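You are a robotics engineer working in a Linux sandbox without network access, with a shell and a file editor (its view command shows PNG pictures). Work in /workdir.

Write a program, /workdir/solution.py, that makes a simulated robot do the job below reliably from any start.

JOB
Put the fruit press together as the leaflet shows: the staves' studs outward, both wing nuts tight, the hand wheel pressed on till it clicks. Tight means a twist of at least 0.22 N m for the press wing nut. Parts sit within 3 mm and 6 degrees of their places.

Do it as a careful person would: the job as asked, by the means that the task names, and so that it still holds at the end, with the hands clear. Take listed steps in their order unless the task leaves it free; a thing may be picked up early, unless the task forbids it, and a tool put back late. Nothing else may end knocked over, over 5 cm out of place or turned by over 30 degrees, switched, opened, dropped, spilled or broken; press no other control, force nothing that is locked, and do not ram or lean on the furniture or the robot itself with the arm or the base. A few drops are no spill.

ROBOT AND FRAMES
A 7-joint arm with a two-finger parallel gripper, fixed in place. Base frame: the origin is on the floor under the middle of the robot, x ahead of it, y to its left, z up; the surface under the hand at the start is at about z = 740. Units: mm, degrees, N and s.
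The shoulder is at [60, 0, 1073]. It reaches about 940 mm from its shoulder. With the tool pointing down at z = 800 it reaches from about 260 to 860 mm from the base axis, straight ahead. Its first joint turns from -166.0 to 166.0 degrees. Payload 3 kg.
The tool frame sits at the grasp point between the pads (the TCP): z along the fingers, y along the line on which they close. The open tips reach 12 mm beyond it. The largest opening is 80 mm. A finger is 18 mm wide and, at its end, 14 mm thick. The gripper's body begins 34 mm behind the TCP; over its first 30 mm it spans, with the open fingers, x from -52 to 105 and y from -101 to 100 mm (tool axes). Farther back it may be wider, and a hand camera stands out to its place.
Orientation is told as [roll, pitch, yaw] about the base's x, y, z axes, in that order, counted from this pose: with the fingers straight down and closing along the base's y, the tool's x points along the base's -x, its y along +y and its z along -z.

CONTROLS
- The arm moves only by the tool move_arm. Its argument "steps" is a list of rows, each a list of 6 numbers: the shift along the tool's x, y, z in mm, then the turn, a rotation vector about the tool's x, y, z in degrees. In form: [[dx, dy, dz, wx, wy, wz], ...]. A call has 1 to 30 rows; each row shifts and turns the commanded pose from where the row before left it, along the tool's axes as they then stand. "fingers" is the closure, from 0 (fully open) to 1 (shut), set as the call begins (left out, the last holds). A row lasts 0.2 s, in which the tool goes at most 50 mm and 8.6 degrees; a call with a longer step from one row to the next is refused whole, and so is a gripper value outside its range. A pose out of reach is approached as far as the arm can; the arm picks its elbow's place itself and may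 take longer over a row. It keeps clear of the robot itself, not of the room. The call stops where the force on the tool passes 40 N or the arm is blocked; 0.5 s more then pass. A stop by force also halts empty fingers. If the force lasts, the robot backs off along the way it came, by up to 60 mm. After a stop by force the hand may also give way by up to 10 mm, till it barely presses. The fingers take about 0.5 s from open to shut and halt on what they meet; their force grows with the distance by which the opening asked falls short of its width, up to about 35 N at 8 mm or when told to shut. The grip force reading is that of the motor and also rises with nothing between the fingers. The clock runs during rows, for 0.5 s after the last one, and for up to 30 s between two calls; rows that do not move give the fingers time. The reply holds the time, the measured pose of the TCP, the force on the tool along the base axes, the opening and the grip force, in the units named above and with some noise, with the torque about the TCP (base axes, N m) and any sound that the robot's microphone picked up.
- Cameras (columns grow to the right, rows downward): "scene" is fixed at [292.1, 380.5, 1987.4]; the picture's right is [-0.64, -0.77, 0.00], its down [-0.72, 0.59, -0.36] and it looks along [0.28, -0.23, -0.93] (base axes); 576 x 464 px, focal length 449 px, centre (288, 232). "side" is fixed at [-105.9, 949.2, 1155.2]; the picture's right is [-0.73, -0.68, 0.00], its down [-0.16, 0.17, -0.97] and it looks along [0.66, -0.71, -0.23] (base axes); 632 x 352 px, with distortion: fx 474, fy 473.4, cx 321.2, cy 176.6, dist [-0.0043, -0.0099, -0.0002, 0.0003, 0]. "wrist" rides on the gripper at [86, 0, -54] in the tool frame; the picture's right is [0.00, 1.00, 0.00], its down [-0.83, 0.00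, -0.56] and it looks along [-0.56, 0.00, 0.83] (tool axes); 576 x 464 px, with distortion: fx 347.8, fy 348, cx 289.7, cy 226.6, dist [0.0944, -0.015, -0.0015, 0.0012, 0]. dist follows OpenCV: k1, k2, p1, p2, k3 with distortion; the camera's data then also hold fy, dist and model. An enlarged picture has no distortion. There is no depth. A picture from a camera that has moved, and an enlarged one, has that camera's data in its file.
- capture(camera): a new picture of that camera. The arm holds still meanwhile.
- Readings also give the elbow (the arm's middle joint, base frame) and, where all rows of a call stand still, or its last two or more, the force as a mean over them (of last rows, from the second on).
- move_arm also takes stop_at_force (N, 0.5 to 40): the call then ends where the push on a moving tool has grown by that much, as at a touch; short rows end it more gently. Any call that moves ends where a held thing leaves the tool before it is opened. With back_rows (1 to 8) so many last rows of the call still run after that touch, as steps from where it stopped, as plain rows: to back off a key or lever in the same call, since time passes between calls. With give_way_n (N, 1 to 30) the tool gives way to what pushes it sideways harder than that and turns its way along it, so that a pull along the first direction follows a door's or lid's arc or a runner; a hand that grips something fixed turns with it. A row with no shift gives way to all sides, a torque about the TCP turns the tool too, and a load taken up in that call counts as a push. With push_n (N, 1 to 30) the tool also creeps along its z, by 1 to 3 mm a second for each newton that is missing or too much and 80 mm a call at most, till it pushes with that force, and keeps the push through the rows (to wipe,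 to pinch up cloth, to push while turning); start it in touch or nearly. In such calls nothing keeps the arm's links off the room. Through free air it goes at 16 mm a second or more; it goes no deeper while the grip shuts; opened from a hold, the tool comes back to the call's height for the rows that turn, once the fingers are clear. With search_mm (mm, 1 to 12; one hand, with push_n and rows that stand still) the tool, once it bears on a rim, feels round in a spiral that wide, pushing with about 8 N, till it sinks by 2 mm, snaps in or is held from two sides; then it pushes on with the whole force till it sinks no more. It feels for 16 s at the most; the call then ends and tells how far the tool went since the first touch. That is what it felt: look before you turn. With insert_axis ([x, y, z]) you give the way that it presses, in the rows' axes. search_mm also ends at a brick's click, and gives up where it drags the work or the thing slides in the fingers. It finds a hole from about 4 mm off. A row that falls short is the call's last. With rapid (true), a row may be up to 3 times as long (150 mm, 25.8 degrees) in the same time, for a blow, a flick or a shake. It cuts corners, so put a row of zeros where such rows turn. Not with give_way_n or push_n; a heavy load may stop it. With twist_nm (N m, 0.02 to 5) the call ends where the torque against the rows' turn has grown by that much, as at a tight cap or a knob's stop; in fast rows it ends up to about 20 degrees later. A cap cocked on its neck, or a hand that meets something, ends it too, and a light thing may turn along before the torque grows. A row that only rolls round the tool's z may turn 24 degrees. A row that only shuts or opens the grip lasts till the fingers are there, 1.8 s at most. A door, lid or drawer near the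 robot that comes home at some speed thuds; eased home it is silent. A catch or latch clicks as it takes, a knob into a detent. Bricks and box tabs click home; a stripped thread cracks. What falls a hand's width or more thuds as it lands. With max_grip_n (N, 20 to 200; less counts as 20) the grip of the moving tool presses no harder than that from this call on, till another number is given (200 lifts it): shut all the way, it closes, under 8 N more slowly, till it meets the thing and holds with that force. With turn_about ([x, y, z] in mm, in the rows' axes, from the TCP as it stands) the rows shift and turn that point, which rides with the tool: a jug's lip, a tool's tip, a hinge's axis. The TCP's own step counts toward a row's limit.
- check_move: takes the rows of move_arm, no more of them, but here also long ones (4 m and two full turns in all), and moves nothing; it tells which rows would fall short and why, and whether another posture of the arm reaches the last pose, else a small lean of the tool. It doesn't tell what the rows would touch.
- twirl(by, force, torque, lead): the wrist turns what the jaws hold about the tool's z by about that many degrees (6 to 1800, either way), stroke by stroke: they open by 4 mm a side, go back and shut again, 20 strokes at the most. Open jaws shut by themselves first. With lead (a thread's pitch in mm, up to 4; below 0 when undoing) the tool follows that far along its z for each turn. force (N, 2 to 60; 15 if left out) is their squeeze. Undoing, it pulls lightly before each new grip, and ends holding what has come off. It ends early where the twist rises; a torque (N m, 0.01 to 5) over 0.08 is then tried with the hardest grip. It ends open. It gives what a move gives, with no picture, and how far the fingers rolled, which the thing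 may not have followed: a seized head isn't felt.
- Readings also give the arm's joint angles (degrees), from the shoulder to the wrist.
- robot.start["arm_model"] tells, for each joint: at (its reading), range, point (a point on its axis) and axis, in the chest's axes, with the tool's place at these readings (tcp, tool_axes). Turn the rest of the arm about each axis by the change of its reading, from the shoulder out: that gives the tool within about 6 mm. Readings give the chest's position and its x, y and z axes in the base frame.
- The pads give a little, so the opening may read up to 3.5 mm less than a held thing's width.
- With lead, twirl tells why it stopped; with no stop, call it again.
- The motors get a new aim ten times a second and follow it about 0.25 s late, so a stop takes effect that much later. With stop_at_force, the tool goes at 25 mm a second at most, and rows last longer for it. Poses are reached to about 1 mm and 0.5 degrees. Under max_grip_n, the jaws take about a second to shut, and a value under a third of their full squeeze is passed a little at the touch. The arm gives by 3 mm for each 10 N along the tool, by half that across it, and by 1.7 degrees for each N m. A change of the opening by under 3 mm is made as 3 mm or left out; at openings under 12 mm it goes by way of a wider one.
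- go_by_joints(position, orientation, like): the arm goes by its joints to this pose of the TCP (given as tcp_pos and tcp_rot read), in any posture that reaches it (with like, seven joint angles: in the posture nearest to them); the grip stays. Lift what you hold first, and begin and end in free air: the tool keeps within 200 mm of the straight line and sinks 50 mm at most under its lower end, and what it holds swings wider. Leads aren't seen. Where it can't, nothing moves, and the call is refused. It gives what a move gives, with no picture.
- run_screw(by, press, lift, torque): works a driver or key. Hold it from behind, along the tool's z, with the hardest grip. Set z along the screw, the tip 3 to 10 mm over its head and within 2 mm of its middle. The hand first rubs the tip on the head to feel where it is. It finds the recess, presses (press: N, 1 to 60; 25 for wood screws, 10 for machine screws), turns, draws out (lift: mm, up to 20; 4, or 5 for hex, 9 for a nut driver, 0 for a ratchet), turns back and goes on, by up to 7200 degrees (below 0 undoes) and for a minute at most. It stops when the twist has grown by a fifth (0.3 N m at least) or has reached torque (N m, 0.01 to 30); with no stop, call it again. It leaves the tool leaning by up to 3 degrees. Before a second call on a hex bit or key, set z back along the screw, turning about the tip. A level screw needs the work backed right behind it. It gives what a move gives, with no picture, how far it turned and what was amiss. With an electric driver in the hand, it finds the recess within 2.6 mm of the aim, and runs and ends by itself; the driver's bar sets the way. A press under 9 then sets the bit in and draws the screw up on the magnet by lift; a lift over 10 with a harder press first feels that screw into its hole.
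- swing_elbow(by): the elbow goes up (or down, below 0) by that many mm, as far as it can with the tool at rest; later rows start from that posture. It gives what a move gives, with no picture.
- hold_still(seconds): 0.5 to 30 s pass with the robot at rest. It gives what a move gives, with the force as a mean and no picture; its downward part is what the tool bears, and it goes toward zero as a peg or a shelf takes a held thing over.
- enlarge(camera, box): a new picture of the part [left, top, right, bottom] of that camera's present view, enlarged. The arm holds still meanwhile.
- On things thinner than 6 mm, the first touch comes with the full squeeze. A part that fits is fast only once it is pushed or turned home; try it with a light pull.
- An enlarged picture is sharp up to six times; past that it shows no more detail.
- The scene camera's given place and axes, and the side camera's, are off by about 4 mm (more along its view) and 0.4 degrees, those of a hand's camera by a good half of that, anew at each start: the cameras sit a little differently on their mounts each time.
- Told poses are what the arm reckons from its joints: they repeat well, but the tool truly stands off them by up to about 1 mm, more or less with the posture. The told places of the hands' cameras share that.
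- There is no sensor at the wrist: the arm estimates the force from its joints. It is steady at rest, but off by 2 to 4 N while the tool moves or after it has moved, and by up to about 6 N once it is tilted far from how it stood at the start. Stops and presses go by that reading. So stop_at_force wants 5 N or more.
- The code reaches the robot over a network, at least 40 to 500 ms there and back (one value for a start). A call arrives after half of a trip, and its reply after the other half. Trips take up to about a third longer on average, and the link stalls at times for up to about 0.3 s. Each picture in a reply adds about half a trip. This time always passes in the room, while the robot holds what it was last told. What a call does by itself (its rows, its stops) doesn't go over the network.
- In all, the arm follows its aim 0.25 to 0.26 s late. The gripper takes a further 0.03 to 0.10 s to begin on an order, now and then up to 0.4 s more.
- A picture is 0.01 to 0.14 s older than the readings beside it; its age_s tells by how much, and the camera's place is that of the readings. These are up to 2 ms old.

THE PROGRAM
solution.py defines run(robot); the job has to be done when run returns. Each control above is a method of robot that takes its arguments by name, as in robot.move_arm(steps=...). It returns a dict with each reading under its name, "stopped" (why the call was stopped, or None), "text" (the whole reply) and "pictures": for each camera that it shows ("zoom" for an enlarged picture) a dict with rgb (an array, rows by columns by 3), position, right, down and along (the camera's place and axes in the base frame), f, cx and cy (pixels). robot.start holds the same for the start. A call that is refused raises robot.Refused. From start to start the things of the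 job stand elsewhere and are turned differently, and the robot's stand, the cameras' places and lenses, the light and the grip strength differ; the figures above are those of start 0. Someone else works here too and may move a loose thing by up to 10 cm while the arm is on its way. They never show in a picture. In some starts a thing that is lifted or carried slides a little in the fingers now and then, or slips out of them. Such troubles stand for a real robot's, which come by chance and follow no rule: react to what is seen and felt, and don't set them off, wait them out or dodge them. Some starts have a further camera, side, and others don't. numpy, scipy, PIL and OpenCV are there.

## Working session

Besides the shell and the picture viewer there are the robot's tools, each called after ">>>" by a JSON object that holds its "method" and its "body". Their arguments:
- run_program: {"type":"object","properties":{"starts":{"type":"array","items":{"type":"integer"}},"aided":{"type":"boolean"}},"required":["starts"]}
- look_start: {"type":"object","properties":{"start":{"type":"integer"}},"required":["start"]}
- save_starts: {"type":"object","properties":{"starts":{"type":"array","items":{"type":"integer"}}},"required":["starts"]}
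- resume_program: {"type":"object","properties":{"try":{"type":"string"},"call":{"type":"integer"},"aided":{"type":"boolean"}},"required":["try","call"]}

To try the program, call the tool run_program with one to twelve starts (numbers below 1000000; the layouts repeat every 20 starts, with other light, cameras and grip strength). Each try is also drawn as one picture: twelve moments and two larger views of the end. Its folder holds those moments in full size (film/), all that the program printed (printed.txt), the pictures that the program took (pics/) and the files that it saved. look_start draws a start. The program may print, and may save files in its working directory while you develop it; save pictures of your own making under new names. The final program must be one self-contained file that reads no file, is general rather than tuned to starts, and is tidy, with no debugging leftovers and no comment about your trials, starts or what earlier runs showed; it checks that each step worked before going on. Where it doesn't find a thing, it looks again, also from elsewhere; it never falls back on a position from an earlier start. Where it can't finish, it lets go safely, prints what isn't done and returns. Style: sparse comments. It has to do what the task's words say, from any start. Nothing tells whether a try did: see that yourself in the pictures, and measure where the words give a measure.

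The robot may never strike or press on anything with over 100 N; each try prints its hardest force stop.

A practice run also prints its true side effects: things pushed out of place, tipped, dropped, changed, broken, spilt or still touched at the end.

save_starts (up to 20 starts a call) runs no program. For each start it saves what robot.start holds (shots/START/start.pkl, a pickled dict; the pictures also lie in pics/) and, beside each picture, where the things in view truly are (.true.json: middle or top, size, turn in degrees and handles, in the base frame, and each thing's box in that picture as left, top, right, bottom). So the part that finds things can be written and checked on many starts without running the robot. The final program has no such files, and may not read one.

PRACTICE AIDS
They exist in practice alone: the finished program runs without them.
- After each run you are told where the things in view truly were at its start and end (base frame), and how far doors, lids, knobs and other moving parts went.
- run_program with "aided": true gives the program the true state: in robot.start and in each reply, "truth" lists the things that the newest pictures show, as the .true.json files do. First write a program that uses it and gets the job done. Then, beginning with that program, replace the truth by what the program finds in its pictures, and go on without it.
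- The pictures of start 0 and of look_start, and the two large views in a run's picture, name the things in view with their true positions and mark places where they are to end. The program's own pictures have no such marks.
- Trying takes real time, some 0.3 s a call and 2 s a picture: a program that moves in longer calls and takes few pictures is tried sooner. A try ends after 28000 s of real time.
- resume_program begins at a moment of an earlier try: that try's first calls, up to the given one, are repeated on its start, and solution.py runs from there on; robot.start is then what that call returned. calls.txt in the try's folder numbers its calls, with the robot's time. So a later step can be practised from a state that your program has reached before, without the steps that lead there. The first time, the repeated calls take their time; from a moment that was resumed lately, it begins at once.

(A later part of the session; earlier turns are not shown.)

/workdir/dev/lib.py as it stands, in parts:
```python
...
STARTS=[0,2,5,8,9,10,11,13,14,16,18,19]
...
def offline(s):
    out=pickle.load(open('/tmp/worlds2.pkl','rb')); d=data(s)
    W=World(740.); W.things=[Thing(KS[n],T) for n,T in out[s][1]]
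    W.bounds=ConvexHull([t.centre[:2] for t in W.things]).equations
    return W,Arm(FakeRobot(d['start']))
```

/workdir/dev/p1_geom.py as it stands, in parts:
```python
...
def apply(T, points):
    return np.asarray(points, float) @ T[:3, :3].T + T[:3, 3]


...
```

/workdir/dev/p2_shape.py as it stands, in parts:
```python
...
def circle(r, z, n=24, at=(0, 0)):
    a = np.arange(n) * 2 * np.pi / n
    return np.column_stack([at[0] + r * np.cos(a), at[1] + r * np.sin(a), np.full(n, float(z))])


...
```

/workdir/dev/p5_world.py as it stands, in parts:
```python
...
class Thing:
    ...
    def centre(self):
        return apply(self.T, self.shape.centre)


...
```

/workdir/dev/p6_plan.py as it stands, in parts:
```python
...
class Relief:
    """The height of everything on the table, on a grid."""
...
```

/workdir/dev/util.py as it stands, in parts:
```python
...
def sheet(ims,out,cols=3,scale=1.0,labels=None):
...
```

```bash
cd /workdir; cat dev/p4_view.py dev/p5_world.py
```

```text
# ---------------------------------------------------------------- pictures

# Bounds on brightness, red over green and green over blue, as logarithms against the table's colour.
TINTS = {
    "wood": ((-0.9, 0.06, 0.16), (1, 0.235, 0.48)),
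    "brown": ((-1.6, 0.2, 0.06), (0.15, 0.42, 0.36)),
    "brass": ((-1.5, -0.05, 0.5), (1, 0.4, 3)),
    "red": ((-2, 0.42, -0.3), (1, 3, 0.3)),
    "black": ((-4, -0.15, -0.25), (-0.5, 0.1, 0.03)),
    "paper": ((0.25, -0.1, -0.12), (2, 0.08, 0.12)),
    "wicker": ((-2, 0.08, 0.26), (0.05, 0.4, 1.2)),
}


def shades(rgb):
    rgb = np.float32(rgb)
    burnt = np.clip((rgb - 240) / 12, 0, 1) * np.float32((30, 10, 0))
    r, g, b = np.moveaxis(np.log(rgb + burnt + 4), -1, 0)
    return np.stack([(r + g + b) / 3, r - g, g - b], axis=-1)


def table_shade(pictures):
    """The commonest colour."""
    found = np.vstack([shades(p[::6, ::6]).reshape(-1, 3) for p in pictures])
    middle = np.median(found, axis=0)
    for reach in (0.1, 0.05, 0.03, 0.03):
        miss = norm(found[:, 1:] - middle[1:])
        middle = np.median(found[miss <= max(reach, np.percentile(miss, 5))], axis=0)
    return middle


class Camera:
    """What the pictures of the wrist camera share: the error of its told place, and the table's shade."""

    def __init__(self, start):
        picture = start["pictures"]["wrist"]
        self.mount = inv(tool_pose(start)) @ told_pose(picture)
        self.error = np.eye(4)
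        self.table = table_shade([picture["rgb"]])
        self.plain = View(self, start, picture)

    def tinted(self, rgb, tint):
        low, high = np.float32(TINTS[tint]) + self.table
        found = shades(rgb)
        return np.clip(np.minimum(found - low, high - found) / np.float32((0.25, 0.05, 0.06)) + 0.5, 0, 1).prod(-1)


def told_pose(picture):
    axes = np.column_stack([picture[k] for k in ("right", "down", "along")])
    return pose(picture["position"], Rotation.from_matrix(axes).as_matrix())


class View:
    """An undistorted picture of the wrist camera."""

    def __init__(self, camera, reading, picture):
        self.camera, self.told, self.tool = camera, told_pose(picture), tool_pose(reading)
        self.fingers = [Solid(apply(self.tool, f * (1.1, 1, 1) + (0, 0, 0.5))) for f in hand(reading["opening"])[:2]]
        self.f, self.middle = picture["f"], np.array([picture["cx"], picture["cy"]]) - 0.5
        self.rgb = np.ascontiguousarray(picture["rgb"], np.uint8)
        self.size = np.array(self.rgb.shape[1::-1])
        if picture.get("dist") is not None:
            lens = np.array([[self.f, 0, self.middle[0]], [0, picture["fy"], self.middle[1]], [0, 0, 1]])
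            self.f *= max(1.0, 1 + picture["dist"][0] * 0.85 * (norm(self.size) / 2 / self.f) ** 2)
            ideal = np.array([[self.f, 0, self.middle[0]], [0, self.f, self.middle[1]], [0, 0, 1]])
            maps = cv2.initUndistortRectifyMap(lens, np.array(picture["dist"], float), None, ideal, self.rgb.shape[1::-1], cv2.CV_32FC1)
            self.rgb = cv2.remap(self.rgb, *maps, cv2.INTER_CUBIC, borderMode=cv2.BORDER_REPLICATE)

    @property
    def pose(self):
        return self.told @ self.camera.error

    @property
    def eye(self):
        return self.pose[:3, 3]

    def project(self, points):
        c = apply(inv(self.pose), points)
        return self.f * c[..., :2] / np.maximum(c[..., 2:], 1) + self.middle, c[..., 2]

    def shows(self, points, border=3):
        uv, depth = self.project(points)
        ok = ((uv > border) & (uv < self.size - 1 - border)).all(-1) & (depth > 20)
        for finger in self.fingers:
            ok[ok] = ~finger.hides(points[ok], self.eye)
        return ok

    def outline(self, shape, T, others=()):
        """The indices and pixels of a shape's edge points that show."""
        index = np.flatnonzero(self.shows(apply(T, shape.points)))
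        index = np.intersect1d(index, shape.seen(T, self.eye)) if len(index) else index
        points = apply(T, shape.points[index])
        keep = norm(np.cross(unit(points - self.eye), shape.tangents[index] @ T[:3, :3].T)) > 0.25
        for other, place in others:
            keep[keep] = ~other.hides(place, points[keep], self.eye)
        return index[keep], self.project(points[keep])[0]

    def edges(self, uv, normal, reach, tint, coloured):
        """Offsets in pixels and clearness of the four best edges across each point."""
        scale = float(np.clip(2.0 ** np.round(np.log2(reach / 8)), 1, 8))
        s = np.arange(-reach - 3 * scale, reach + 3.1 * scale, 0.5 * scale)
        beside = np.array([-1.5, 0, 1.5])[:, None, None] * scale * (normal[:, ::-1] * (1, -1))[:, None, None]
        at = (uv[:, None, None] + beside + s[:, None] * normal[:, None, None]).reshape(-1, len(s), 2)
        low = np.clip(at.min((0, 1)) - 3 * scale, 0, self.size - 2).astype(int)
        high = np.maximum(at.max((0, 1)) + 3 * scale, low + 2).astype(int)
        soft = cv2.GaussianBlur(np.sqrt(np.float32(self.rgb[low[1]:high[1], low[0]:high[0]]) + 12) * 20, (0, 0), 0.7 * scale)
        strip = cv2.remap(soft, np.float32(at - low), None, cv2.INTER_LINEAR, borderMode=cv2.BORDER_REPLICATE).reshape(len(uv), 3, len(s), 3)
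        mean = strip.mean(1)
        across = norm(mean[:, 5:-3] - mean[:, 3:-5])
        along = norm(strip[:, 2, 5:-5] - strip[:, 0, 5:-5]) / 3
        before, here, after = across[:, :-2], across[:, 1:-1], across[:, 2:]
        strength = np.where((here > before) & (here >= after), np.maximum(here - 1.5 * along, 0), 0)
        offset = s[5:-5] + 0.25 * scale * (before - after) / np.minimum(before - 2 * here + after, -1e-6)
        own = np.ones_like(strength)
        if coloured.any():
            inner = self.camera.tinted((mean[coloured, :-8] / 20) ** 2 - 12, tint)
            own[coloured] = 0.15 + 0.85 * np.maximum(inner[:, :-2], inner[:, 2:])
        best = np.argsort(-strength * own, axis=1)[:, :4]
        offset, strength, own = (np.take_along_axis(a, best, 1) for a in (offset, strength, own))
        lead = np.sqrt(strength * own / ((strength * own).max(1, keepdims=True) + 1e-6))
        return offset, np.clip((strength - 1.5) / 4, 0, 1) * lead * own

    def evidence(self, shape, T, others, reach):
        """Edge points with their outward directions, the edges found beside them (mm), their clearness and mm per pixel."""
        index, uv = self.outline(shape, T, others)
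        if len(index) < 4:
            return None
        points, R = apply(T, shape.points[index]), T[:3, :3]
        out = unit(np.cross(points - self.eye, shape.tangents[index] @ R.T))
        out[((shape.n1[index] + shape.n2[index]) @ R.T * out).sum(1) < 0] *= -1
        run = unit(self.project(points + 0.1 * shape.tangents[index] @ R.T)[0] - uv)[:, ::-1] * (1, -1)
        rate = ((self.project(points + 0.1 * out)[0] - uv) * run).sum(1) * 10
        pixel = 1 / np.abs(rate)
        offset, clear = self.edges(uv, run * np.sign(rate)[:, None], max(3, 1.5 * reach / pixel.mean()), shape.tint, shape.coloured[index])
        return points, out, offset * pixel[:, None], clear, pixel

    def mask(self, bodies, margin):
        """0 where convex bodies, given by their corners, show, else 1."""
        clear = np.ones(self.rgb.shape[:2], np.float32)
        for corners in bodies:
            uv, depth = self.project(corners)
            if depth.min() > 20:
                cv2.fillConvexPoly(clear, cv2.convexHull(np.int32(uv.round())), 0)
        return cv2.erode(clear, np.ones((2 * margin + 1,) * 2))

    def features(self, tint, blur, known):
        """Per pixel: the edge's doubled heading as a vector, the tint, and whether the fingers leave it free."""
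        soft = cv2.GaussianBlur(np.sqrt(np.float32(self.rgb) + 12) * 20, (0, 0), 0.8)
        gx, gy = np.gradient(soft, axis=(1, 0))
        edge = ((gx - 1j * gy) ** 2).sum(-1)
        edge *= np.exp(2j * np.radians(heading(self.pose[:3, 0]))) / (np.abs(edge) + 25)
        colour = self.camera.tinted(self.rgb, tint) if tint else edge.real * 0
        layers = np.dstack([np.dstack([edge.real, edge.imag, colour]) * self.mask(known, 1)[..., None], np.ones_like(colour)])
        return cv2.GaussianBlur(np.float32(layers * self.mask([f.corners for f in self.fingers], 7)[..., None]), (0, 0), blur)


def twist(x):
    return pose(x[:3], rot(x[3:]))


def levers(frame, points, directions):
    """How far a small shift and turn (degrees) in a frame moves points along directions."""
    return np.hstack([directions @ frame[:3, :3], np.radians(np.cross(points - frame[:3, 3], directions)) @ frame[:3, :3]])


def fit(shape, T, views, doubt, reaches, others=(), frame=None, calibrate=False):
    """Moves a shape onto the edges in the views and tells how well it then matches, from 0 to 1.

    doubt gives the pose's uncertainty along and about the axes of frame; reaches the search widths in mm."""
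    frame = pose(apply(T, shape.centre)) if frame is None else frame
    slack = [0.4 if len(views) > 1 else 1e-3] * 3 * len(views)
    prior = 1 / np.array([*doubt, *((2.5,) * 3 + (0.3,) * 3 if calibrate else (1e-3,) * 6), *slack]) ** 2
    total = np.zeros(len(prior))
    for reach in reaches:
        terms = []
        for k, view in enumerate(views):
            place = moved(T, total[12 + 3 * k:15 + 3 * k])
            found = view.evidence(shape, place, others, reach)
            if found:
                points, out, *rest = found
                J = np.zeros((len(points), len(prior)))
                J[:, :6], J[:, 6:12], J[:, 12 + 3 * k:15 + 3 * k] = levers(frame, points, out), -levers(view.pose, points, out), out
                terms.append((J, *rest))
        if not terms:
            return T, 0.0
        J, offset, clear, pixel = (np.concatenate(t) for t in zip(*terms))
        x = np.zeros(len(prior))
        for share in (1, 0.7, 0.5, 0.4, 0.3):
            spread = np.maximum(reach * share, 0.6 * pixel)
            miss = offset - (J @ x)[:, None]
            weight = clear / (1 + (miss / spread[:, None]) ** 2) ** 2
            best = np.arange(len(J)), weight.argmax(1)
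            w = 0.15 * weight[best] / np.maximum(spread, 0.3) ** 2
            x += np.linalg.solve(J.T @ (J * w[:, None]) + np.diag(prior), J.T @ (w * miss[best]) - prior * (total + x))
        total += x
        T = frame @ twist(x[:6]) @ inv(frame) @ T
        if calibrate:
            views[0].camera.error = views[0].camera.error @ twist(x[6:12])
    miss = (offset - (J @ x)[:, None]) / np.maximum(1.5 * pixel, 0.7)[:, None]
    return T, float((clear / (1 + miss ** 2) ** 2).max(1).sum() / (len(J) + 10))


def template(shape, rest, eye):
    """Level edge points of a shape at rest: place, outward direction, and whether its tint ends there."""
    index = shape.seen(rest, eye)
    points, run = apply(rest, shape.points[index]), shape.tangents[index] @ rest[:3, :3].T
    level = np.abs(run[:, 2]) < 0.9
    points, out = points[level], unit(np.cross(run[level], Z))
    step = max(3.0, shape.radius / 25)
    beyond = points + 400 * unit(points - eye)
    ahead, behind = (shape.hides(rest, beyond + s * step * out, eye, shape.tinted) for s in (1, -1))
    side = (behind * 1.0 - ahead) * bool(shape.tint)
    some = np.unique(np.linspace(0, len(points) - 1, 150).astype(int))
    return points[some], out[some], side[some], step


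def search(shape, rest, views, middle, reach, count, headings=(0, 360), known=(), eye=(-30, -20, 3000)):
    """The likeliest poses of a shape that rests within reach of a point on the table, with their scores."""
    points, out, side, step = template(shape, rest, np.array(eye, float))
    pad = int(norm(points[:, :2]).max() / step) + 3
    n = np.ceil(np.asarray(reach) / step).astype(int) * np.ones(2, int)
    xs, ys = (middle[k] + step * np.arange(-n[k] - pad, n[k] + pad + 1) for k in (0, 1))
    levels = np.round(points[:, 2] / (3 * step)) * 3 * step
    grid = np.stack([*np.meshgrid(xs, ys, indexing="ij"), np.zeros((len(xs), len(ys)))], axis=-1)
    sums = {z: np.zeros((len(xs), len(ys), 4), np.float32) for z in set(levels)}
    for view in views:
        features = view.features(shape.tint, 0.6 * step * view.f / (view.eye[2] - middle[2]), known)
        for z in sums:
            uv, depth = view.project(grid + Z * (middle[2] + z))
            sums[z] += cv2.remap(features, np.float32(np.where(depth[..., None] > 50, uv, -9)), None, cv2.INTER_LINEAR)
    maps = {z: np.ascontiguousarray(np.moveaxis(s[..., :3] / np.maximum(s[..., 3:], min(1.5, 0.7 * len(views))), -1, 0)) for z, s in sums.items()}

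    def cut(layer, at):
        i, j = np.round(at[:2] / step).astype(int) + pad
        return layer[i:i + 2 * n[0] + 1, j:j + 2 * n[1] + 1]

    yaws = np.linspace(*headings, int(np.ceil(np.ptp(headings) * (pad - 2) / 150)), endpoint=False)
    best, turned = np.full(2 * n + 1, -9, np.float32), np.zeros(2 * n + 1)
    for yaw in yaws:
        R, score = rot(Z * yaw), np.zeros(2 * n + 1, np.float32)
        for p, o, s, z in zip(points @ R.T, out @ R.T, side, levels):
            c, d = float(o[0] ** 2 - o[1] ** 2) / len(points), float(2 * o[0] * o[1]) / len(points)
            score += c * cut(maps[z][0], p) + d * cut(maps[z][1], p)
            if s:
                score += (cut(maps[z][2], p - step * o) - cut(maps[z][2], p + step * o)) * float(s / np.abs(side).sum())
        turned[score > best] = yaw
        best = np.maximum(best, score)
    peaks = np.argwhere(best == ndimage.maximum_filter(best, 7))
    peaks = peaks[np.argsort(-best[tuple(peaks.T)])[:count]]
    return [(float(best[i, j]), flat(xs[i + pad], ys[j + pad], middle[2], turned[i, j]) @ rest) for i, j in peaks]


# ---------------------------------------------------------------- what stands where

UPRIGHT = np.eye(4)
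ON_TABLE, ANYHOW = (12, 12, 1.5, 0.3, 0.3, 10), (12, 12, 12, 15, 15, 15)


def lying(length, height, roll=0):
    return pose((0, length / 2, height)) @ turn(X * 90) @ turn(Z * roll)


class Kind:
    """rests lists the poses in which it may be found, each with the turn after which it looks the same."""

    def __init__(self, name, shape, count, rests, doubt=ON_TABLE, least=0.4):
        self.name, self.shape, self.count, self.rests, self.doubt, self.least = name, shape, count, rests, doubt, least


press = Kind("press", PRESS, 1, [(UPRIGHT, 360)])
leaflet = Kind("leaflet", LEAFLET, 1, [])
basket = Kind("basket", BASKET, 1, [])
rack = Kind("rack", RACK, 1, [(UPRIGHT, 360)], least=0.33)
sleeve = Kind("sleeve", SLEEVE, 2, [(pose(Z * 4), 1), (lying(125, 11), 180)], (12, 12, 6, 4, 4, 10), 0.33)
yoke = Kind("yoke", YOKE, 1, [(UPRIGHT, 180)])
ring = Kind("ring", RING, 1, [(UPRIGHT, 45)], least=0.45)
hoop = Kind("hoop", HOOP, 1, [(UPRIGHT, 180)])
wheel = Kind("hand wheel", WHEEL, 1, [(UPRIGHT, 90)], least=0.33)
stave = Kind("stave", STAVE, 8, [(lying(100, z), 180) for z in (6, 20, 31)] + [(lying(100, 18, 90), 180), (pose(Z * 3), 180)], ANYHOW, 0.33)
nut = Kind("wing nut", NUT, 2, [(lying(25, 9), 360), (UPRIGHT, 180)], (8, 8, 4, 10, 10, 10), 0.33)
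LOOSE = [sleeve, yoke, ring, hoop, wheel, stave, nut]


class Thing:
    def __init__(self, kind, T):
        self.kind, self.shape, self.T = kind, kind.shape, T
        self.placed = False

    @property
    def centre(self):
        return apply(self.T, self.shape.centre)


class World:
    def __init__(self, table):
        self.table = table
        self.things = []
        self.bounds = None

    def all(self, kind):
        return [t for t in self.things if t.kind is kind]

    def around(self, point, reach, *leave):
        return [t for t in self.things if t not in leave and norm(t.centre - point) < reach + t.shape.radius]

    def screens(self, point, *leave):
        return [(t.shape, t.T) for t in self.around(point, 220, *leave) if t.kind not in (leaflet, basket)]

    def taken(self, shape, T):
        """Whether a pose sinks into the table or into something already known."""
        points = apply(T, shape.cloud[::1 + len(shape.cloud) // 300])
        shared = points[:, 2] < self.table - 5
        for other in self.around(apply(T, shape.centre), shape.radius):
            local = apply(inv(other.T), points)
            shared |= within(other.shape.solids, local, -1.5)
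            if other.kind is leaflet:
                shared |= (local[:, 0] > 0) & (np.abs(local[:, 1]) < 205)
        return shared.mean() > 0.33

    def seek(self, kind, views, middle, reach):
        """Adds the things of a kind that are missing and show in the views."""
        middle, shape = np.array([*middle[:2], self.table]), kind.shape
        while wanted := kind.count - len(self.all(kind)):
            known = [apply(t.T, (s.corners - s.centre) * (1.12 if t.kind is basket else 1) + s.centre)
                     for t in self.things if t.kind in (kind, basket, leaflet, yoke) for s in t.shape.solids]
            guesses = [g for rest, period in kind.rests for g in search(shape, rest, views, middle, reach, 2 * wanted + 3, (0, period), known)]
            found = []
            for score, T in sorted(guesses, key=lambda g: -g[0])[:6 * wanted + 6]:
                centre = apply(T, shape.centre)
                if score < 0.25 or self.taken(shape, T) or any(q > 0.55 and norm(apply(F, shape.centre) - centre) < 15 for q, F in found):
                    continue
                T, quality = fit(shape, T, views, kind.doubt, (9, 6, 3, 1.5, 1), self.screens(centre))
                found.append((quality, T))
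            best = max([q for q, _ in found if q > kind.least], default=1)
            for quality, T in sorted(found, key=lambda f: -f[0]):
                if quality > max(kind.least, 0.75 * best) and len(self.all(kind)) < kind.count and not self.taken(shape, T):
                    self.things.append(Thing(kind, T))
                    self.things[-1].q = quality #dev
            if kind.count - len(self.all(kind)) == wanted:
                return

    def orient(self, thing, views, others):
        """Tells a stave's top and its stud's side by the bevel and the stud; returns the lead over the next best."""
        trials = []
        spots = np.vstack([block((-3, 0, 3), (9.1,), (71, 74, 77)), block((-12, 12), (4.6,), (66, 74, 82))])
        for flip in ((0, 0, 0), X * 180, Y * 180, Z * 180):
            T, quality = fit(STAVE, thing.T @ pose(Z * 50, rot(flip)) @ pose(Z * -50), views, ANYHOW, (2, 1, 0.6), others)
            points, stud = apply(T, spots), []
            for view in views:
                shown = view.shows(points)
                for shape, place in [(STAVE, T), *others]:
                    shown &= ~shape.hides(place, points, view.eye)
                if shown[:9].sum() > 4 and shown[9:].sum() > 2:
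                    u, v = view.project(points[shown])[0].round().astype(int).T
                    found, n = shades(view.rgb[v, u]), shown[:9].sum()
                    stud += list(np.clip(norm(found[:n] - np.median(found[n:], axis=0)) / 0.1 - 0.7, 0, 1))
            sunk = max(0, self.table - 1 - apply(T, STAVE.hull.corners)[:, 2].min())
            trials.append((quality + (0.3 * np.mean(stud) - 0.12 if stud else 0) - 0.02 * sunk - 0.2 * (T[2, 2] < -0.95), T))
        trials.sort(key=lambda t: -t[0])
        thing.T = trials[0][1]
        self.trials=trials #dev
        return trials[0][0] - trials[1][0]

    def seek_backdrop(self, kind, views):
        """The leaflet and the basket face the same way as the press."""
        base = self.all(press)[0].T
        facing = heading(base[:, 0])
        guesses = search(kind.shape, UPRIGHT, views, base[:3, 3], 700, 20, (facing - 12, facing + 14), eye=(-400, 0, 500))
        for score, T in guesses:
            if score > 0.12 and apply(inv(base), T[:3, 3])[0] > 120 and not self.taken(kind.shape, T):
                self.things.append(Thing(kind, T))
                self.things[-1].q = score #dev
                return
```

```bash
cd /workdir; cat dev/p6_plan.py dev/lib.py dev/util.py; cat /tmp/t4.py
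```

```text
# ---------------------------------------------------------------- grips and free ways

PLAY = 5.5
FINGER_POINTS = np.vstack([Shape(hand(0)[:1], step=4).cloud, hand(0)[0]])
BODY_POINTS = np.vstack([Shape([s], step=7).cloud for s in hand(0)[2:5]])
FLANGE_POINTS = Shape(hand(0)[5:], step=22).cloud
BALL_POINTS = np.vstack([circle(r, z, n) for r, z, n in ((0, -62, 1), (30, -54, 7), (54, -30, 11), (62, 0, 13))])
PAD_POINTS = np.array([(x, 0, z) for x in np.arange(-8.25, 9, 1.5) for z in np.arange(-7.25, 12, 1.5)])


def finger_points(*openings):
    one = np.vstack([FINGER_POINTS + Y * opening / 2 for opening in openings])
    return np.vstack([one, one * (1, -1, 1)])


def carry(poses, points):
    return np.float32(points) @ np.float32(poses[:, :3, :3].transpose(0, 2, 1)) + np.float32(poses[:, None, :3, 3])


class Grip:
    """The tool's pose on a part. Only final grips may set it into the press; some can only drag it."""

    def __init__(self, G, width, cost, final, lifts):
        self.G, self.width, self.cost, self.final, self.lifts = G, width, cost, final, lifts
        self.opening = max(width + 2 * PLAY, 16)


def pinches(shape, width, axis, side, spots, leans, turns=1, final=False, lifts=True, cost=0.0):
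    """Grips that close along axis and come from side, leaning about the axis, the fingers' lowest corner level with a spot."""
    grips, axis, side = [], np.array(axis, float), np.array(side, float)
    for spot, lean, flip in itertools.product(spots, leans, (1, -1)):
        z = rot(axis * lean) @ -side
        R = np.column_stack([np.cross(axis * flip, z), axis * flip, z])
        corner = R @ (-9 * np.sign(np.round(R[:, 0] @ side, 6)), 0, 12)
        G = pose(spot - 0.55 * corner - 0.45 * side * (corner @ side), R)
        pads = [within(shape.solids, apply(G, PAD_POINTS + Y * s * (width / 2 - 0.3))).sum() * 2.25 for s in (1, -1)]
        if min(pads) > 14 and not within(shape.solids, apply(G, finger_points(width + 0.8)[::2])).any():
            grips += [Grip(turn(Z * 360 * k / turns) @ G, width, cost + 120 / min(pads), final, lifts) for k in range(turns)]
    return grips


def all_grips():
    leans, few = range(-60, 61, 10), range(-40, 41, 10)
    out = toward(22.5)
    return {
        stave: [g for s in (1, -1) for g in
                pinches(STAVE, 36, X, Y * s, [(0, -s * y, z) for y in (0.5, 3, 5.5) for z in (10, 22, 36, 50, 64, 76, 88)], leans)
                + pinches(STAVE, 9, Y, X * s, [(-s * 2, 0, z) for z in (15, 35, 55, 87)], leans)
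                + pinches(STAVE, 36, X, Z * s, [(0, 0, 50 + s * 32)], leans)]
        + pinches(STAVE, 9, Y, Z, [(0, 0, 79.5)], few, final=True),
        nut: [g for s in (1, -1) for g in pinches(NUT, 43, X, Y * s, [(0, -s * y, z) for y in (4.5, 7) for z in (12, 15, 18)], range(-60, 61, 5))]
        + pinches(NUT, 43, X, Z, [(0, 0, 13.5)], [0], final=True),
        ring: pinches(RING, 16.85, out, Z, [57.2 * out + Z * 12.5], few, 8, True),
        hoop: pinches(HOOP, 7.6, Y, Z, [(83, 0, 2.5)], few, 2, True) + pinches(HOOP, 3.8, out, Z, [64.4 * out + Z * 3], few, 8, cost=1),
        sleeve: pinches(SLEEVE, 22, X, Z, [(0, 0, 116)], range(0, 41, 10), 24, True)
        + pinches(SLEEVE, 22, X, Z, [(0, 0, 105)], range(0, 51, 10), 24, cost=1)
        + pinches(SLEEVE, 22, X, Y, [(0, -8, z) for z in (65, 85, 105)], range(-50, 51, 25), 24, cost=1),
        yoke: pinches(YOKE, 9, X, Z, [(0, 0, 82.5)], range(-50, 51, 10), 2, True)
        + pinches(YOKE, 9, Y, Z, [(0, 0, 82.5)], range(-50, 51, 10), 2, True, cost=2)
        + pinches(YOKE, 26, Y, Z, [(x, 0, 24) for x in (70, 95, 118)], leans, 2, lifts=False),
        wheel: pinches(WHEEL, 24.6, X, Z, [(0, 0, 9)], few, 4, True)
        + pinches(WHEEL, 9, unit(X + Y), Z, [40.3 * unit(X + Y) + Z * 1.5], few, 4, cost=1),
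    }


class Relief:
    """The height of everything on the table, on a grid."""
    CELL = 1.5

    def __init__(self, world, *leave):
        centres = np.array([t.centre[:2] for t in world.things])
        self.low = centres.min(0) - 300
        self.maps = {0: np.full(((np.ptp(centres, axis=0) + 600) / self.CELL).astype(int), world.table, np.float32)}
        for thing in world.things:
            for solid in thing.shape.solids if thing not in leave else ():
                self.stamp(solid, thing.T, 14 if thing.kind in (leaflet, basket) else 0)

    def stamp(self, solid, T, pad):
        corners = apply(T, solid.corners)[:, :2] - self.low
        (i0, j0), (i1, j1) = (np.int32((corners.min(0) - pad) / self.CELL), np.int32((corners.max(0) + pad) / self.CELL) + 2)
        x, y = (self.low[k] + self.CELL * np.arange(*ends) for k, ends in enumerate(((i0, i1), (j0, j1))))
        top, bottom = np.full((len(x), len(y)), np.inf), np.full((len(x), len(y)), -np.inf)
        for a, b, c, d in solid.planes @ inv(T):
            z = -(a * x[:, None] + b * y + d - pad) / (c if abs(c) > 1e-6 else 1e-6)
            top, bottom = (np.minimum(top, z), bottom) if c > -1e-6 else (top, np.maximum(bottom, z))
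        patch = self.maps[0][i0:i1, j0:j1]
        np.maximum(patch, np.where(top > bottom, top, -np.inf), out=patch, casting="unsafe")

    def above(self, points, margin):
        """How high points are over the highest thing within a margin of them."""
        n = round(margin / self.CELL)
        if n not in self.maps:
            self.maps[n] = cv2.dilate(self.maps[0], cv2.getStructuringElement(cv2.MORPH_ELLIPSE if 1 < n < 9 else cv2.MORPH_RECT, (2 * n + 1,) * 2))
        i, j = (np.clip((points[..., k] - self.low[k]) / self.CELL + 0.5, 0, self.maps[0].shape[k] - 1).astype(int) for k in (0, 1))
        return points[..., 2] - self.maps[n][i, j]

    def gaps(self, poses, points, *margins):
        """Per margin and pose, the least height of points that ride with the pose."""
        chunks = (carry(poses[i:i + 60], points) for i in range(0, len(poses), 60))
        return np.hstack([[self.above(chunk, m).min(1) for m in margins] for chunk in chunks])


class Move:
    """A grip, where the tool takes the part, and the pose that the part is brought to."""

    def __init__(self, grip, tool, q, cost, way_out):
        self.grip, self.tool, self.q, self.cost, self.way_out = grip, tool, q, cost, way_out
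        self.goal = self.goal_q = None


class Planner:
    def __init__(self, world, arm):
        self.world, self.arm, self.kin = world, arm, arm.kin
        self.grips = all_grips()

    def arm_clear(self, relief, tools, q, margin):
        balls = (self.kin.balls(q)[:, :, None] + BALL_POINTS).reshape(len(q), -1, 3)
        return np.minimum(relief.above(balls, margin).min(1), relief.gaps(tools, FLANGE_POINTS, margin)[0]) > margin / 2

    def costs(self, relief, tools, openings):
        """A cost for the cramp at each tool pose, infinite where it can't be taken, and the postures."""
        tools = np.reshape(tools, (-1, 4, 4))
        cost, q = np.where(tools[:, 2, 2] < -0.3, 0.0, np.inf), np.zeros((len(tools), 7))
        groups = [(finger_points(o), np.isclose(openings, o), 1.5, 0.8, 4.5) for o in np.unique(openings)]
        for points, chosen, margin, height, wide in groups + [(BODY_POINTS, True, 4.5, 2.5, 12)]:
            index = np.flatnonzero(np.isfinite(cost) & chosen)
            if len(index):
                tight, loose = relief.gaps(tools[index], points, margin, wide)
                cost[index] += np.where(tight < height, np.inf, 2.0 * (loose < height) + 0.6 * np.maximum(0, 2.5 * height - tight))
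        index = np.flatnonzero(np.isfinite(cost))
        if len(index):
            q[index], ok = self.kin.posture(tools[index])
            ok &= self.arm_clear(relief, tools[index], q[index], 12)
            strain = np.maximum(0, 45 - q[index, 3]) / 8 + np.maximum(0, 20 - self.kin.room(q[index])) / 8
            cost[index] += np.where(ok, strain + 1 + tools[index, 2, 2], np.inf)
        return cost, q

    def way_out(self, thing, relief):
        """The level shift that frees a thing from what lies over it: zero if nothing does, None if there is no way."""
        points = apply(thing.T, thing.shape.cloud)
        points = points[points[:, 2] > np.percentile(points[:, 2], 20)]
        if (relief.above(points, 0) < -6).sum() <= 2:
            return np.zeros(3)
        cover = [t for t in self.world.around(thing.centre, thing.shape.radius, thing) if t.kind is thing.kind]
        if any((Relief(self.world, *[t for t in self.world.things if t is not other]).above(points, 0) < -6).sum() > 2 for other in cover):
            return None
        for distance, angle in itertools.product((20, 40, 60, 80), range(0, 360, 15)):
            shift = toward(angle) * distance
            if relief.above(points + shift, 3).min() > -3 and not any(self.bumps(thing, shift * s) for s in (0.3, 0.6)):
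                return shift

    def bumps(self, thing, shift):
        points = apply(thing.T, thing.shape.cloud) + shift + Z
        return any(within(t.shape.solids, apply(inv(t.T), points), 1.5).any() for t in self.world.around(thing.centre, 150, thing))

    def takes(self, thing):
        """The ways to take hold of a thing where it lies, cheapest first."""
        relief, others = Relief(self.world), Relief(self.world, thing)
        way_out = self.way_out(thing, others)
        if way_out is None:
            return []
        grips, tools, extra = [], [], []
        for grip in self.grips[thing.kind]:
            tool = thing.T @ grip.G
            slope = np.degrees(np.arcsin(tool[2, 1]))
            if tool[2, 2] < -0.3 and abs(slope) < 35:
                grips, tools, extra = grips + [grip], tools + [tool], extra + [grip.cost]
                if abs(slope) > 3 and not grip.final:
                    pivot = apply(tool, (0, -np.sign(slope) * grip.width / 2, 9))
                    level = pose(pivot, align(tool[:3, 1], tool[:3, 1] * (1, 1, 0))) @ pose(-pivot) @ tool
                    grips, tools, extra = grips + [grip], tools + [level], extra + [grip.cost + 0.5 + abs(slope) / 8]
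        if not grips:
            return []
        cost, q = self.costs(relief, tools, [g.opening for g in grips])
        cost += extra + np.abs(q - self.arm.q).max(1) / 80
        moves = []
        for i in np.argsort(cost)[:np.isfinite(cost).sum()]:
            if others.gaps(tools[i][None], finger_points(grips[i].width + 2), 0)[0, 0] > 0.3:
                moves.append(Move(grips[i], tools[i], q[i], cost[i], way_out))
        return moves

    def bring(self, thing, moves, goals, extra=0.0, hover=40.0):
        """The cheapest of the moves that can set the thing at one of the goals."""
        relief, goals = Relief(self.world, thing), np.array(goals)
        moves = [m for m in moves if m.grip.lifts and ((goals @ m.grip.G)[:, 2, 2] < -0.3).any()]
        batch = max(1, 400 // len(goals))
        for first in range(0, min(len(moves), 6 * batch), batch):
            some = moves[first:first + batch]
            tools = np.concatenate([goals @ m.grip.G for m in some])
            cost, q = self.costs(relief, tools, np.repeat([m.grip.opening for m in some], len(goals)))
            cost += np.concatenate([m.cost + extra + np.abs(q[k * len(goals):(k + 1) * len(goals)] - m.q).max(1) / 80 for k, m in enumerate(some)])
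            for i in np.argsort(cost)[:min(12, np.isfinite(cost).sum())]:
                move = some[i // len(goals)]
                rises = [(move.q, moved(move.tool, move.way_out + Z * 45)), (q[i], moved(tools[i], Z * hover))]
                if all(self.kin.track(start, [end] * 2) is not None for start, end in rises):
                    move.goal, move.goal_q, move.cost = goals[i % len(goals)], q[i], cost[i]
                    return move

    def free_spots(self, thing, count):
        """Clear places on the table, among the things and within easy reach."""
        relief, base = Relief(self.world, thing), self.world.all(press)[0].T
        spots = np.array([self.kin.shoulder * (1, 1, 0) + toward(a) * r + Z * self.world.table for a in range(-120, 121, 3) for r in range(380, 690, 30)])
        spots = spots[(spots[:, :2] @ self.world.bounds[:, :2].T + self.world.bounds[:, 2]).max(1) < 0]
        room = sum(15 * (relief.above(spots, m) > -1) for m in range(15, 136, 15))
        tall = sum(relief.above(spots, m) < -60 for m in (120, 150))
        cost = (np.maximum(0, thing.shape.radius + 55 - room) / 8 + tall + np.abs(norm(spots - self.kin.shoulder * (1, 1, 0) - Z * self.world.table) - 520) / 100
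                + (norm(spots - thing.centre) + norm(spots - base[:3, 3])) / 400)
        cost[room < thing.shape.radius] = np.inf
        chosen = []
        while len(chosen) < count and np.isfinite(cost.min()):
            chosen.append((spots[cost.argmin()], cost.min()))
            cost[norm(spots - chosen[-1][0]) < 90] = np.inf
        return chosen

    def route(self, goal, q_goal, riders, relief):
        """Poses from the present one to a goal: straight up, across by the joints, and straight down."""
        start, q_start = self.arm.aim, self.arm.q
        points = np.vstack([riders, BODY_POINTS[::2]])
        for level in np.arange(0, 420, 35) + min(start[2, 3], goal[2, 3]):
            legs = [self.rise(T, q, level) for T, q in ((start, q_start), (goal, q_goal))]
            (up, q_up), (down, q_down) = legs
            tools = self.kin.forward(np.linspace(q_up, q_down, 60))[0]
            steps = np.cumsum([0] + [max(d / 44, a / 7.6) for d, a in map(gap, tools, tools[1:])])
            shares = np.interp(np.linspace(0, steps[-1], int(steps[-1]) + 2), steps, np.linspace(0, 1, 60))
            qs = q_up + np.outer(shares, q_down - q_up)
            across = self.kin.forward(qs)[0]
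            slanted = [T for leg in (up, down) for T in leg if norm(T[:2, 3] - leg[0][:2, 3]) > 1]
            if relief.gaps(np.concatenate([across, np.reshape(slanted, (-1, 4, 4))]), points, 22)[0].min() > 16 and self.arm_clear(relief, across, qs, 22).all():
                path = up + [up[-1]] * (len(up) > 1) + list(across[1:-1]) + [down[-1]] * (len(down) > 1) + down[::-1]
                return [T for A, B in zip(path, path[1:]) for T in line(A, B, 49, 8.5)]
        raise Trouble("no free way")

    def rise(self, T, q, level):
        """Poses from T up to a level, drawing in where the arm runs out of length, and the last posture."""
        path = [T]
        while path[-1][2, 3] < level - 3:
            inward = unit((self.kin.shoulder - path[-1][:3, 3]) * (1, 1, 0))
            for draw in (0, 12, 30):
                ahead = moved(path[-1], Z * min(35, level - path[-1][2, 3]) + inward * draw)
                found = self.kin.track(q, [ahead])
                if found is not None and (found[0, 3] > min(q[3], 36) or draw == 30):
                    break
            if found is None:
                break
            path, q = path + [ahead], found[0]
        return path, q


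import sys,time; sys.path.insert(0,'/workdir/dev')
from util import *
PARTS=['p1_geom','p2_shape','p2_parts','p3_arm','p4_view','p5_world','p6_plan','p7_job']
for _n in PARTS:
    _f=f'/workdir/dev/{_n}.py'
    if os.path.exists(_f): exec(compile(open(_f).read(),_f,'exec'))
np.set_printoptions(precision=2,suppress=True,linewidth=170)
STARTS=[0,2,5,8,9,10,11,13,14,16,18,19]
def data(s): return pickle.load(open(f'/workdir/runs/008_start{s}/data.pkl','rb'))
def draw(view,items,k=1,col=(0,255,0),img=None):
    img=np.ascontiguousarray(np.clip(view.rgb,0,255).astype(np.uint8)) if img is None else img
    if k!=1: img=cv2.resize(img,None,fx=k,fy=k,interpolation=cv2.INTER_CUBIC)
    for sh,T in items:
        uv=view.outline(sh,T,[(a,b) for a,b in items if b is not T])[1]
        for u in (uv+.5)*k-.5: cv2.circle(img,tuple(int(round(c*16)) for c in u),10,col,-1,cv2.LINE_AA,4)
    return img
def reading(T,opening=80):
    return dict(tcp_pos=T[:3,3],tcp_rot=Rotation.from_matrix(T[:3,:3]@DOWN).as_euler('xyz',degrees=True),opening=opening)
def survey_views(d):
    cam=Camera(d['start']); V=[View(cam,reading(T),p) for T,p in d['shots']]; cam.table=table_shade([v.rgb for v in V]); return cam,V
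KS={k.name:k for k in LOOSE+[press,rack,leaflet,basket]}
class FakeRobot:
    def __init__(s,start): s.start=start
def offline(s):
    out=pickle.load(open('/tmp/worlds2.pkl','rb')); d=data(s)
    W=World(740.); W.things=[Thing(KS[n],T) for n,T in out[s][1]]
    W.bounds=ConvexHull([t.centre[:2] for t in W.things]).equations
    return W,Arm(FakeRobot(d['start']))
import numpy as np, cv2, pickle, json, glob, os
from PIL import Image
def sheet(ims,out,cols=3,scale=1.0,labels=None):
    ims=[np.clip(np.asarray(i),0,255).astype(np.uint8) for i in ims]
    ims=[cv2.resize(i if i.ndim==3 else np.dstack([i]*3),None,fx=scale,fy=scale,interpolation=cv2.INTER_AREA if scale<1 else cv2.INTER_CUBIC) for i in ims]
    h=max(i.shape[0] for i in ims);w=max(i.shape[1] for i in ims)
    W=np.zeros((h*((len(ims)+cols-1)//cols),w*cols,3),np.uint8)
    for k,i in enumerate(ims):
        i=i.copy()
        if labels is not None: cv2.putText(i,str(labels[k]),(4,16),0,.5,(0,255,255),1,cv2.LINE_AA)
        W[h*(k//cols):h*(k//cols)+i.shape[0],w*(k%cols):w*(k%cols)+i.shape[1]]=i
    Image.fromarray(W).save(out)
def loadpic(png):
    d=json.load(open(png[:-4]+'.json')); d['rgb']=np.array(Image.open(png).convert('RGB')); return d
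import sys; sys.path.insert(0,'/workdir/dev')
from lib import *
t=time.time(); G=all_grips(); print(time.time()-t,{k.name:(len(v),sum(g.final for g in v)) for k,v in G.items()},len(FINGER_POINTS),len(BODY_POINTS),len(FLANGE_POINTS))
all_grips=lambda:G
import lib; lib.all_grips=all_grips
for s in STARTS:
    W,A=offline(s); PL=Planner(W,A); o='%d:'%s; t=time.time()
    for k in (ring,stave,hoop,sleeve,yoke,nut,wheel):
        left=W.all(k)
        while left:
            res=[(PL.takes(th),th) for th in left]
            def stand(th,mv):
                if k not in(stave,nut): return any(m.grip.final for m in mv)
                return any(m.grip.lifts and (m.grip.G[2,2]<(-.4 if k is stave else -.7)) for m in mv)
            good=[(mv,th) for mv,th in res if stand(th,mv)] or [(mv,th) for mv,th in res if any(m.grip.lifts for m in mv)]
            if not good:
                for mv,th in res: o+=' [%s %s r%.0f %s]'%(k.name[-5:],'DRAG' if mv else 'NONE',norm(th.centre[:2]-(60,0)),th.centre.round()); W.things.remove(th)
                break
            for mv,th in good:
                if not stand(th,mv): o+=' (%s relay %.1f)'%(k.name[-5:],mv[0].cost)
                elif norm(mv[0].way_out)>0: o+=' (slide %.0f)'%norm(mv[0].way_out)
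                W.things.remove(th); left.remove(th)
    print(o,'%.0fs'%(time.time()-t))
```

```bash
cd /workdir; cat dev/t_collect.py; ls /tmp/*.pkl /tmp/t*.py; ls start0/pics; ls runs | head -50; ls pics | head -30; ls shots
```

```text
import time, pickle
def run(robot):
    a=Arm(robot); out=open('log.txt','w'); w0=time.time()
    def P(*x): print('%.0f %.1f'%(time.time()-w0,a.reply['clock']),*x,file=out,flush=True)
    np.set_printoptions(precision=1,suppress=True,linewidth=150)
    tr=robot.start['truth']; tr=tr['things'] if isinstance(tr,dict) else tr
    sl=[t for t in tr if t['name']=='post sleeve']; mid=np.mean([t['centre'] for t in sl],0)
    yaw=-45 if abs(wrap(sl[0]['yaw']+90,180))>20 else 0
    F=flat(mid[0],mid[1],740,yaw)@pose((-26,-285,0))
    w=robot.start['pictures']['wrist']
    M=inv(a.pose)@pose(w['position'],Rotation.from_matrix(np.column_stack([w[k] for k in('right','down','along')])).as_matrix())
    def cam(eye,target,spin):
        z=unit(target-eye); x=unit(np.cross(toward(spin),z)); return pose(eye,np.column_stack([x,np.cross(z,x),z]))@inv(M)
    shots=[]; zooms=[]
    st=[t for t in tr if t['name']=='basket stave']; nu=[t for t in tr if 'nut' in t['name']]
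    stations=[(-290,y,0) for y in (-360,-120,120,360)]+[(10,y,180) for y in (400,130,-130,-400)]
    for n,(x,y,spin) in enumerate(stations):
        eye=apply(F,(x,y,490)); target=apply(F,(-130 if spin==0 else 20,y*1.05,0))
        for k in range(20):
            e=eye+(a.kin.shoulder-eye)*[1,1,0]*k*.03
            T=cam(e,target,heading(e-a.kin.shoulder)+spin); q,ok=a.kin.posture([T])
            if ok[0]: break
        r=a.jump(T,q[0]); P('jump',k,r,T[:3,3],a.q)
        d=robot.capture(camera='wrist'); p=d['pictures']['wrist']; shots.append((a.pose,p)); P('pic')
        v=View(p)
        if spin:
          for i,t in enumerate(st):
            c=apply(inv(F),t['centre'])
            if n-4 in np.argsort([abs(c[1]-yy) for yy in (400,130,-130,-400)])[:2]:
                uv,dep=v.project(np.array(t['centre'])); h=v.f*75/dep
                box=[uv[0]-h*1.24,uv[1]-h,uv[0]+h*1.24,uv[1]+h]
                if box[0]>0 and box[1]>0 and box[2]<576 and box[3]<464:
                    d=robot.enlarge(camera='wrist',box=[int(b) for b in box]); zooms.append((i,a.pose,box,d['pictures']['zoom'])); P('zoom')
    pickle.dump(dict(start=robot.start,truth=tr,F=F,shots=shots,zooms=zooms),open('data.pkl','wb'))
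    if abs(robot.start['tcp_pos'][1]+162.3)<1:
        post=np.array([689,-11.5,948.3]); R=DOWN
        T=pose((600,-11.5,1100),R); a.jump(T,a.kin.posture([T])[0][0])
        for s,dirn,dist in (((-40,0,-20),Z,35),((-48,0,-20),Z,35),((-40,45,-60),Y,-40),((-40,-45,-60),Y,40),((-40,45,-100),Y,-40),((-40,-45,-100),Y,40),((50,0,-30),Z,50),((75,0,-30),Z,50),((98,0,-25),Z,50),((80,40,-80),Y,-35),((45,40,-100),Y,-35)):
            S=pose(post-R@np.array(s),R)
            up=lambda T:pose((T[0,3],T[1,3],post[2]+20),R)
            a.follow(line(a.aim,up(a.aim))+line(up(a.aim),up(S))+line(up(S),S),opening=0)
            r=a.shift(-dirn*dist,stop_at_force=6); P(s,apply(inv(a.pose),post),r,a.reply['stopped'])
            a.follow(line(a.aim,S))
        a.shift(Z*150)
/tmp/F.pkl
/tmp/t.py
/tmp/t2.py
/tmp/t3.py
/tmp/t4.py
/tmp/worlds.pkl
/tmp/worlds2.pkl
000_scene.json
000_scene.png
000_side.json
000_side.png
000_wrist.json
000_wrist.png
002_start0
003_start0
004_start0
005_start0
005_start5
005_start9
006_start0
006_start5
007_start0
008_start0
008_start10
008_start11
008_start13
008_start14
008_start16
008_start18
008_start19
008_start2
008_start5
008_start8
008_start9
0
1
10
11
12
13
14
15
16
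17
18
19
2
3
4
5
6
7
8
9
```

View /workdir/start0/pics/000_scene.png

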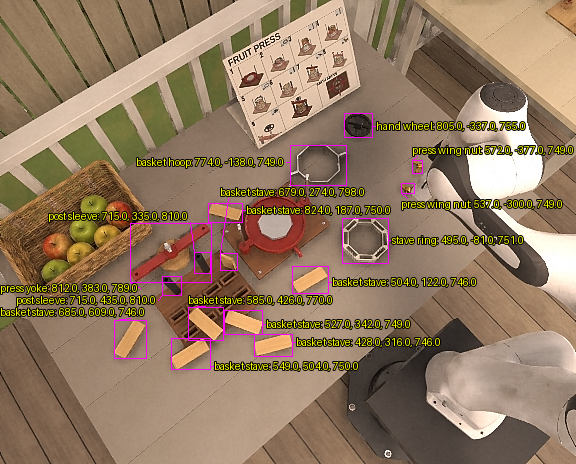

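View /workdir/start0/pics/000_wrist.png

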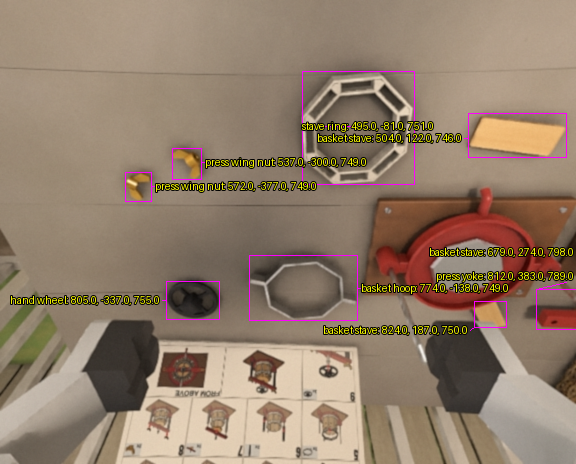

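```bash
cd /workdir; cat > /tmp/t5.py <<'E'
import sys; sys.path.insert(0,'/workdir/dev')
from lib import *
ims=[]
for s in STARTS:
    W,A=offline(s); R=Relief(W); m=R.maps[0]-740
    im=cv2.applyColorMap(np.uint8(np.clip(np.sqrt(np.maximum(m,0)/210)*255,0,255)),cv2.COLORMAP_TURBO)[...,::-1].copy()
    i,j=np.meshgrid(np.arange(m.shape[0]),np.arange(m.shape[1]),indexing='ij')
    r=np.hypot(R.low[0]+i*1.5-60,R.low[1]+j*1.5)
    for rr in (798,857,890): im[np.abs(r-rr)<1]=255
    for t in W.all(stave):
        p=(apply(t.T,(0,0,92))[:2]-R.low)/1.5
        cv2.circle(im,(int(p[1]),int(p[0])),4,(255,255,255) if t.T[2,1]>0 else (0,0,0),-1)
    c=(np.mean([t.centre[:2] for t in W.all(stave)+W.all(yoke)],0)-R.low)/1.5
    c=c.astype(int); im=im[max(0,c[0]-190):c[0]+210,max(0,c[1]-220):c[1]+220][::-1,::-1]
    ims.append(im)
sheet(ims,'/tmp/a.png',4,0.9,STARTS)
E
python3 /tmp/t5.py
```

```text
(no output)
```

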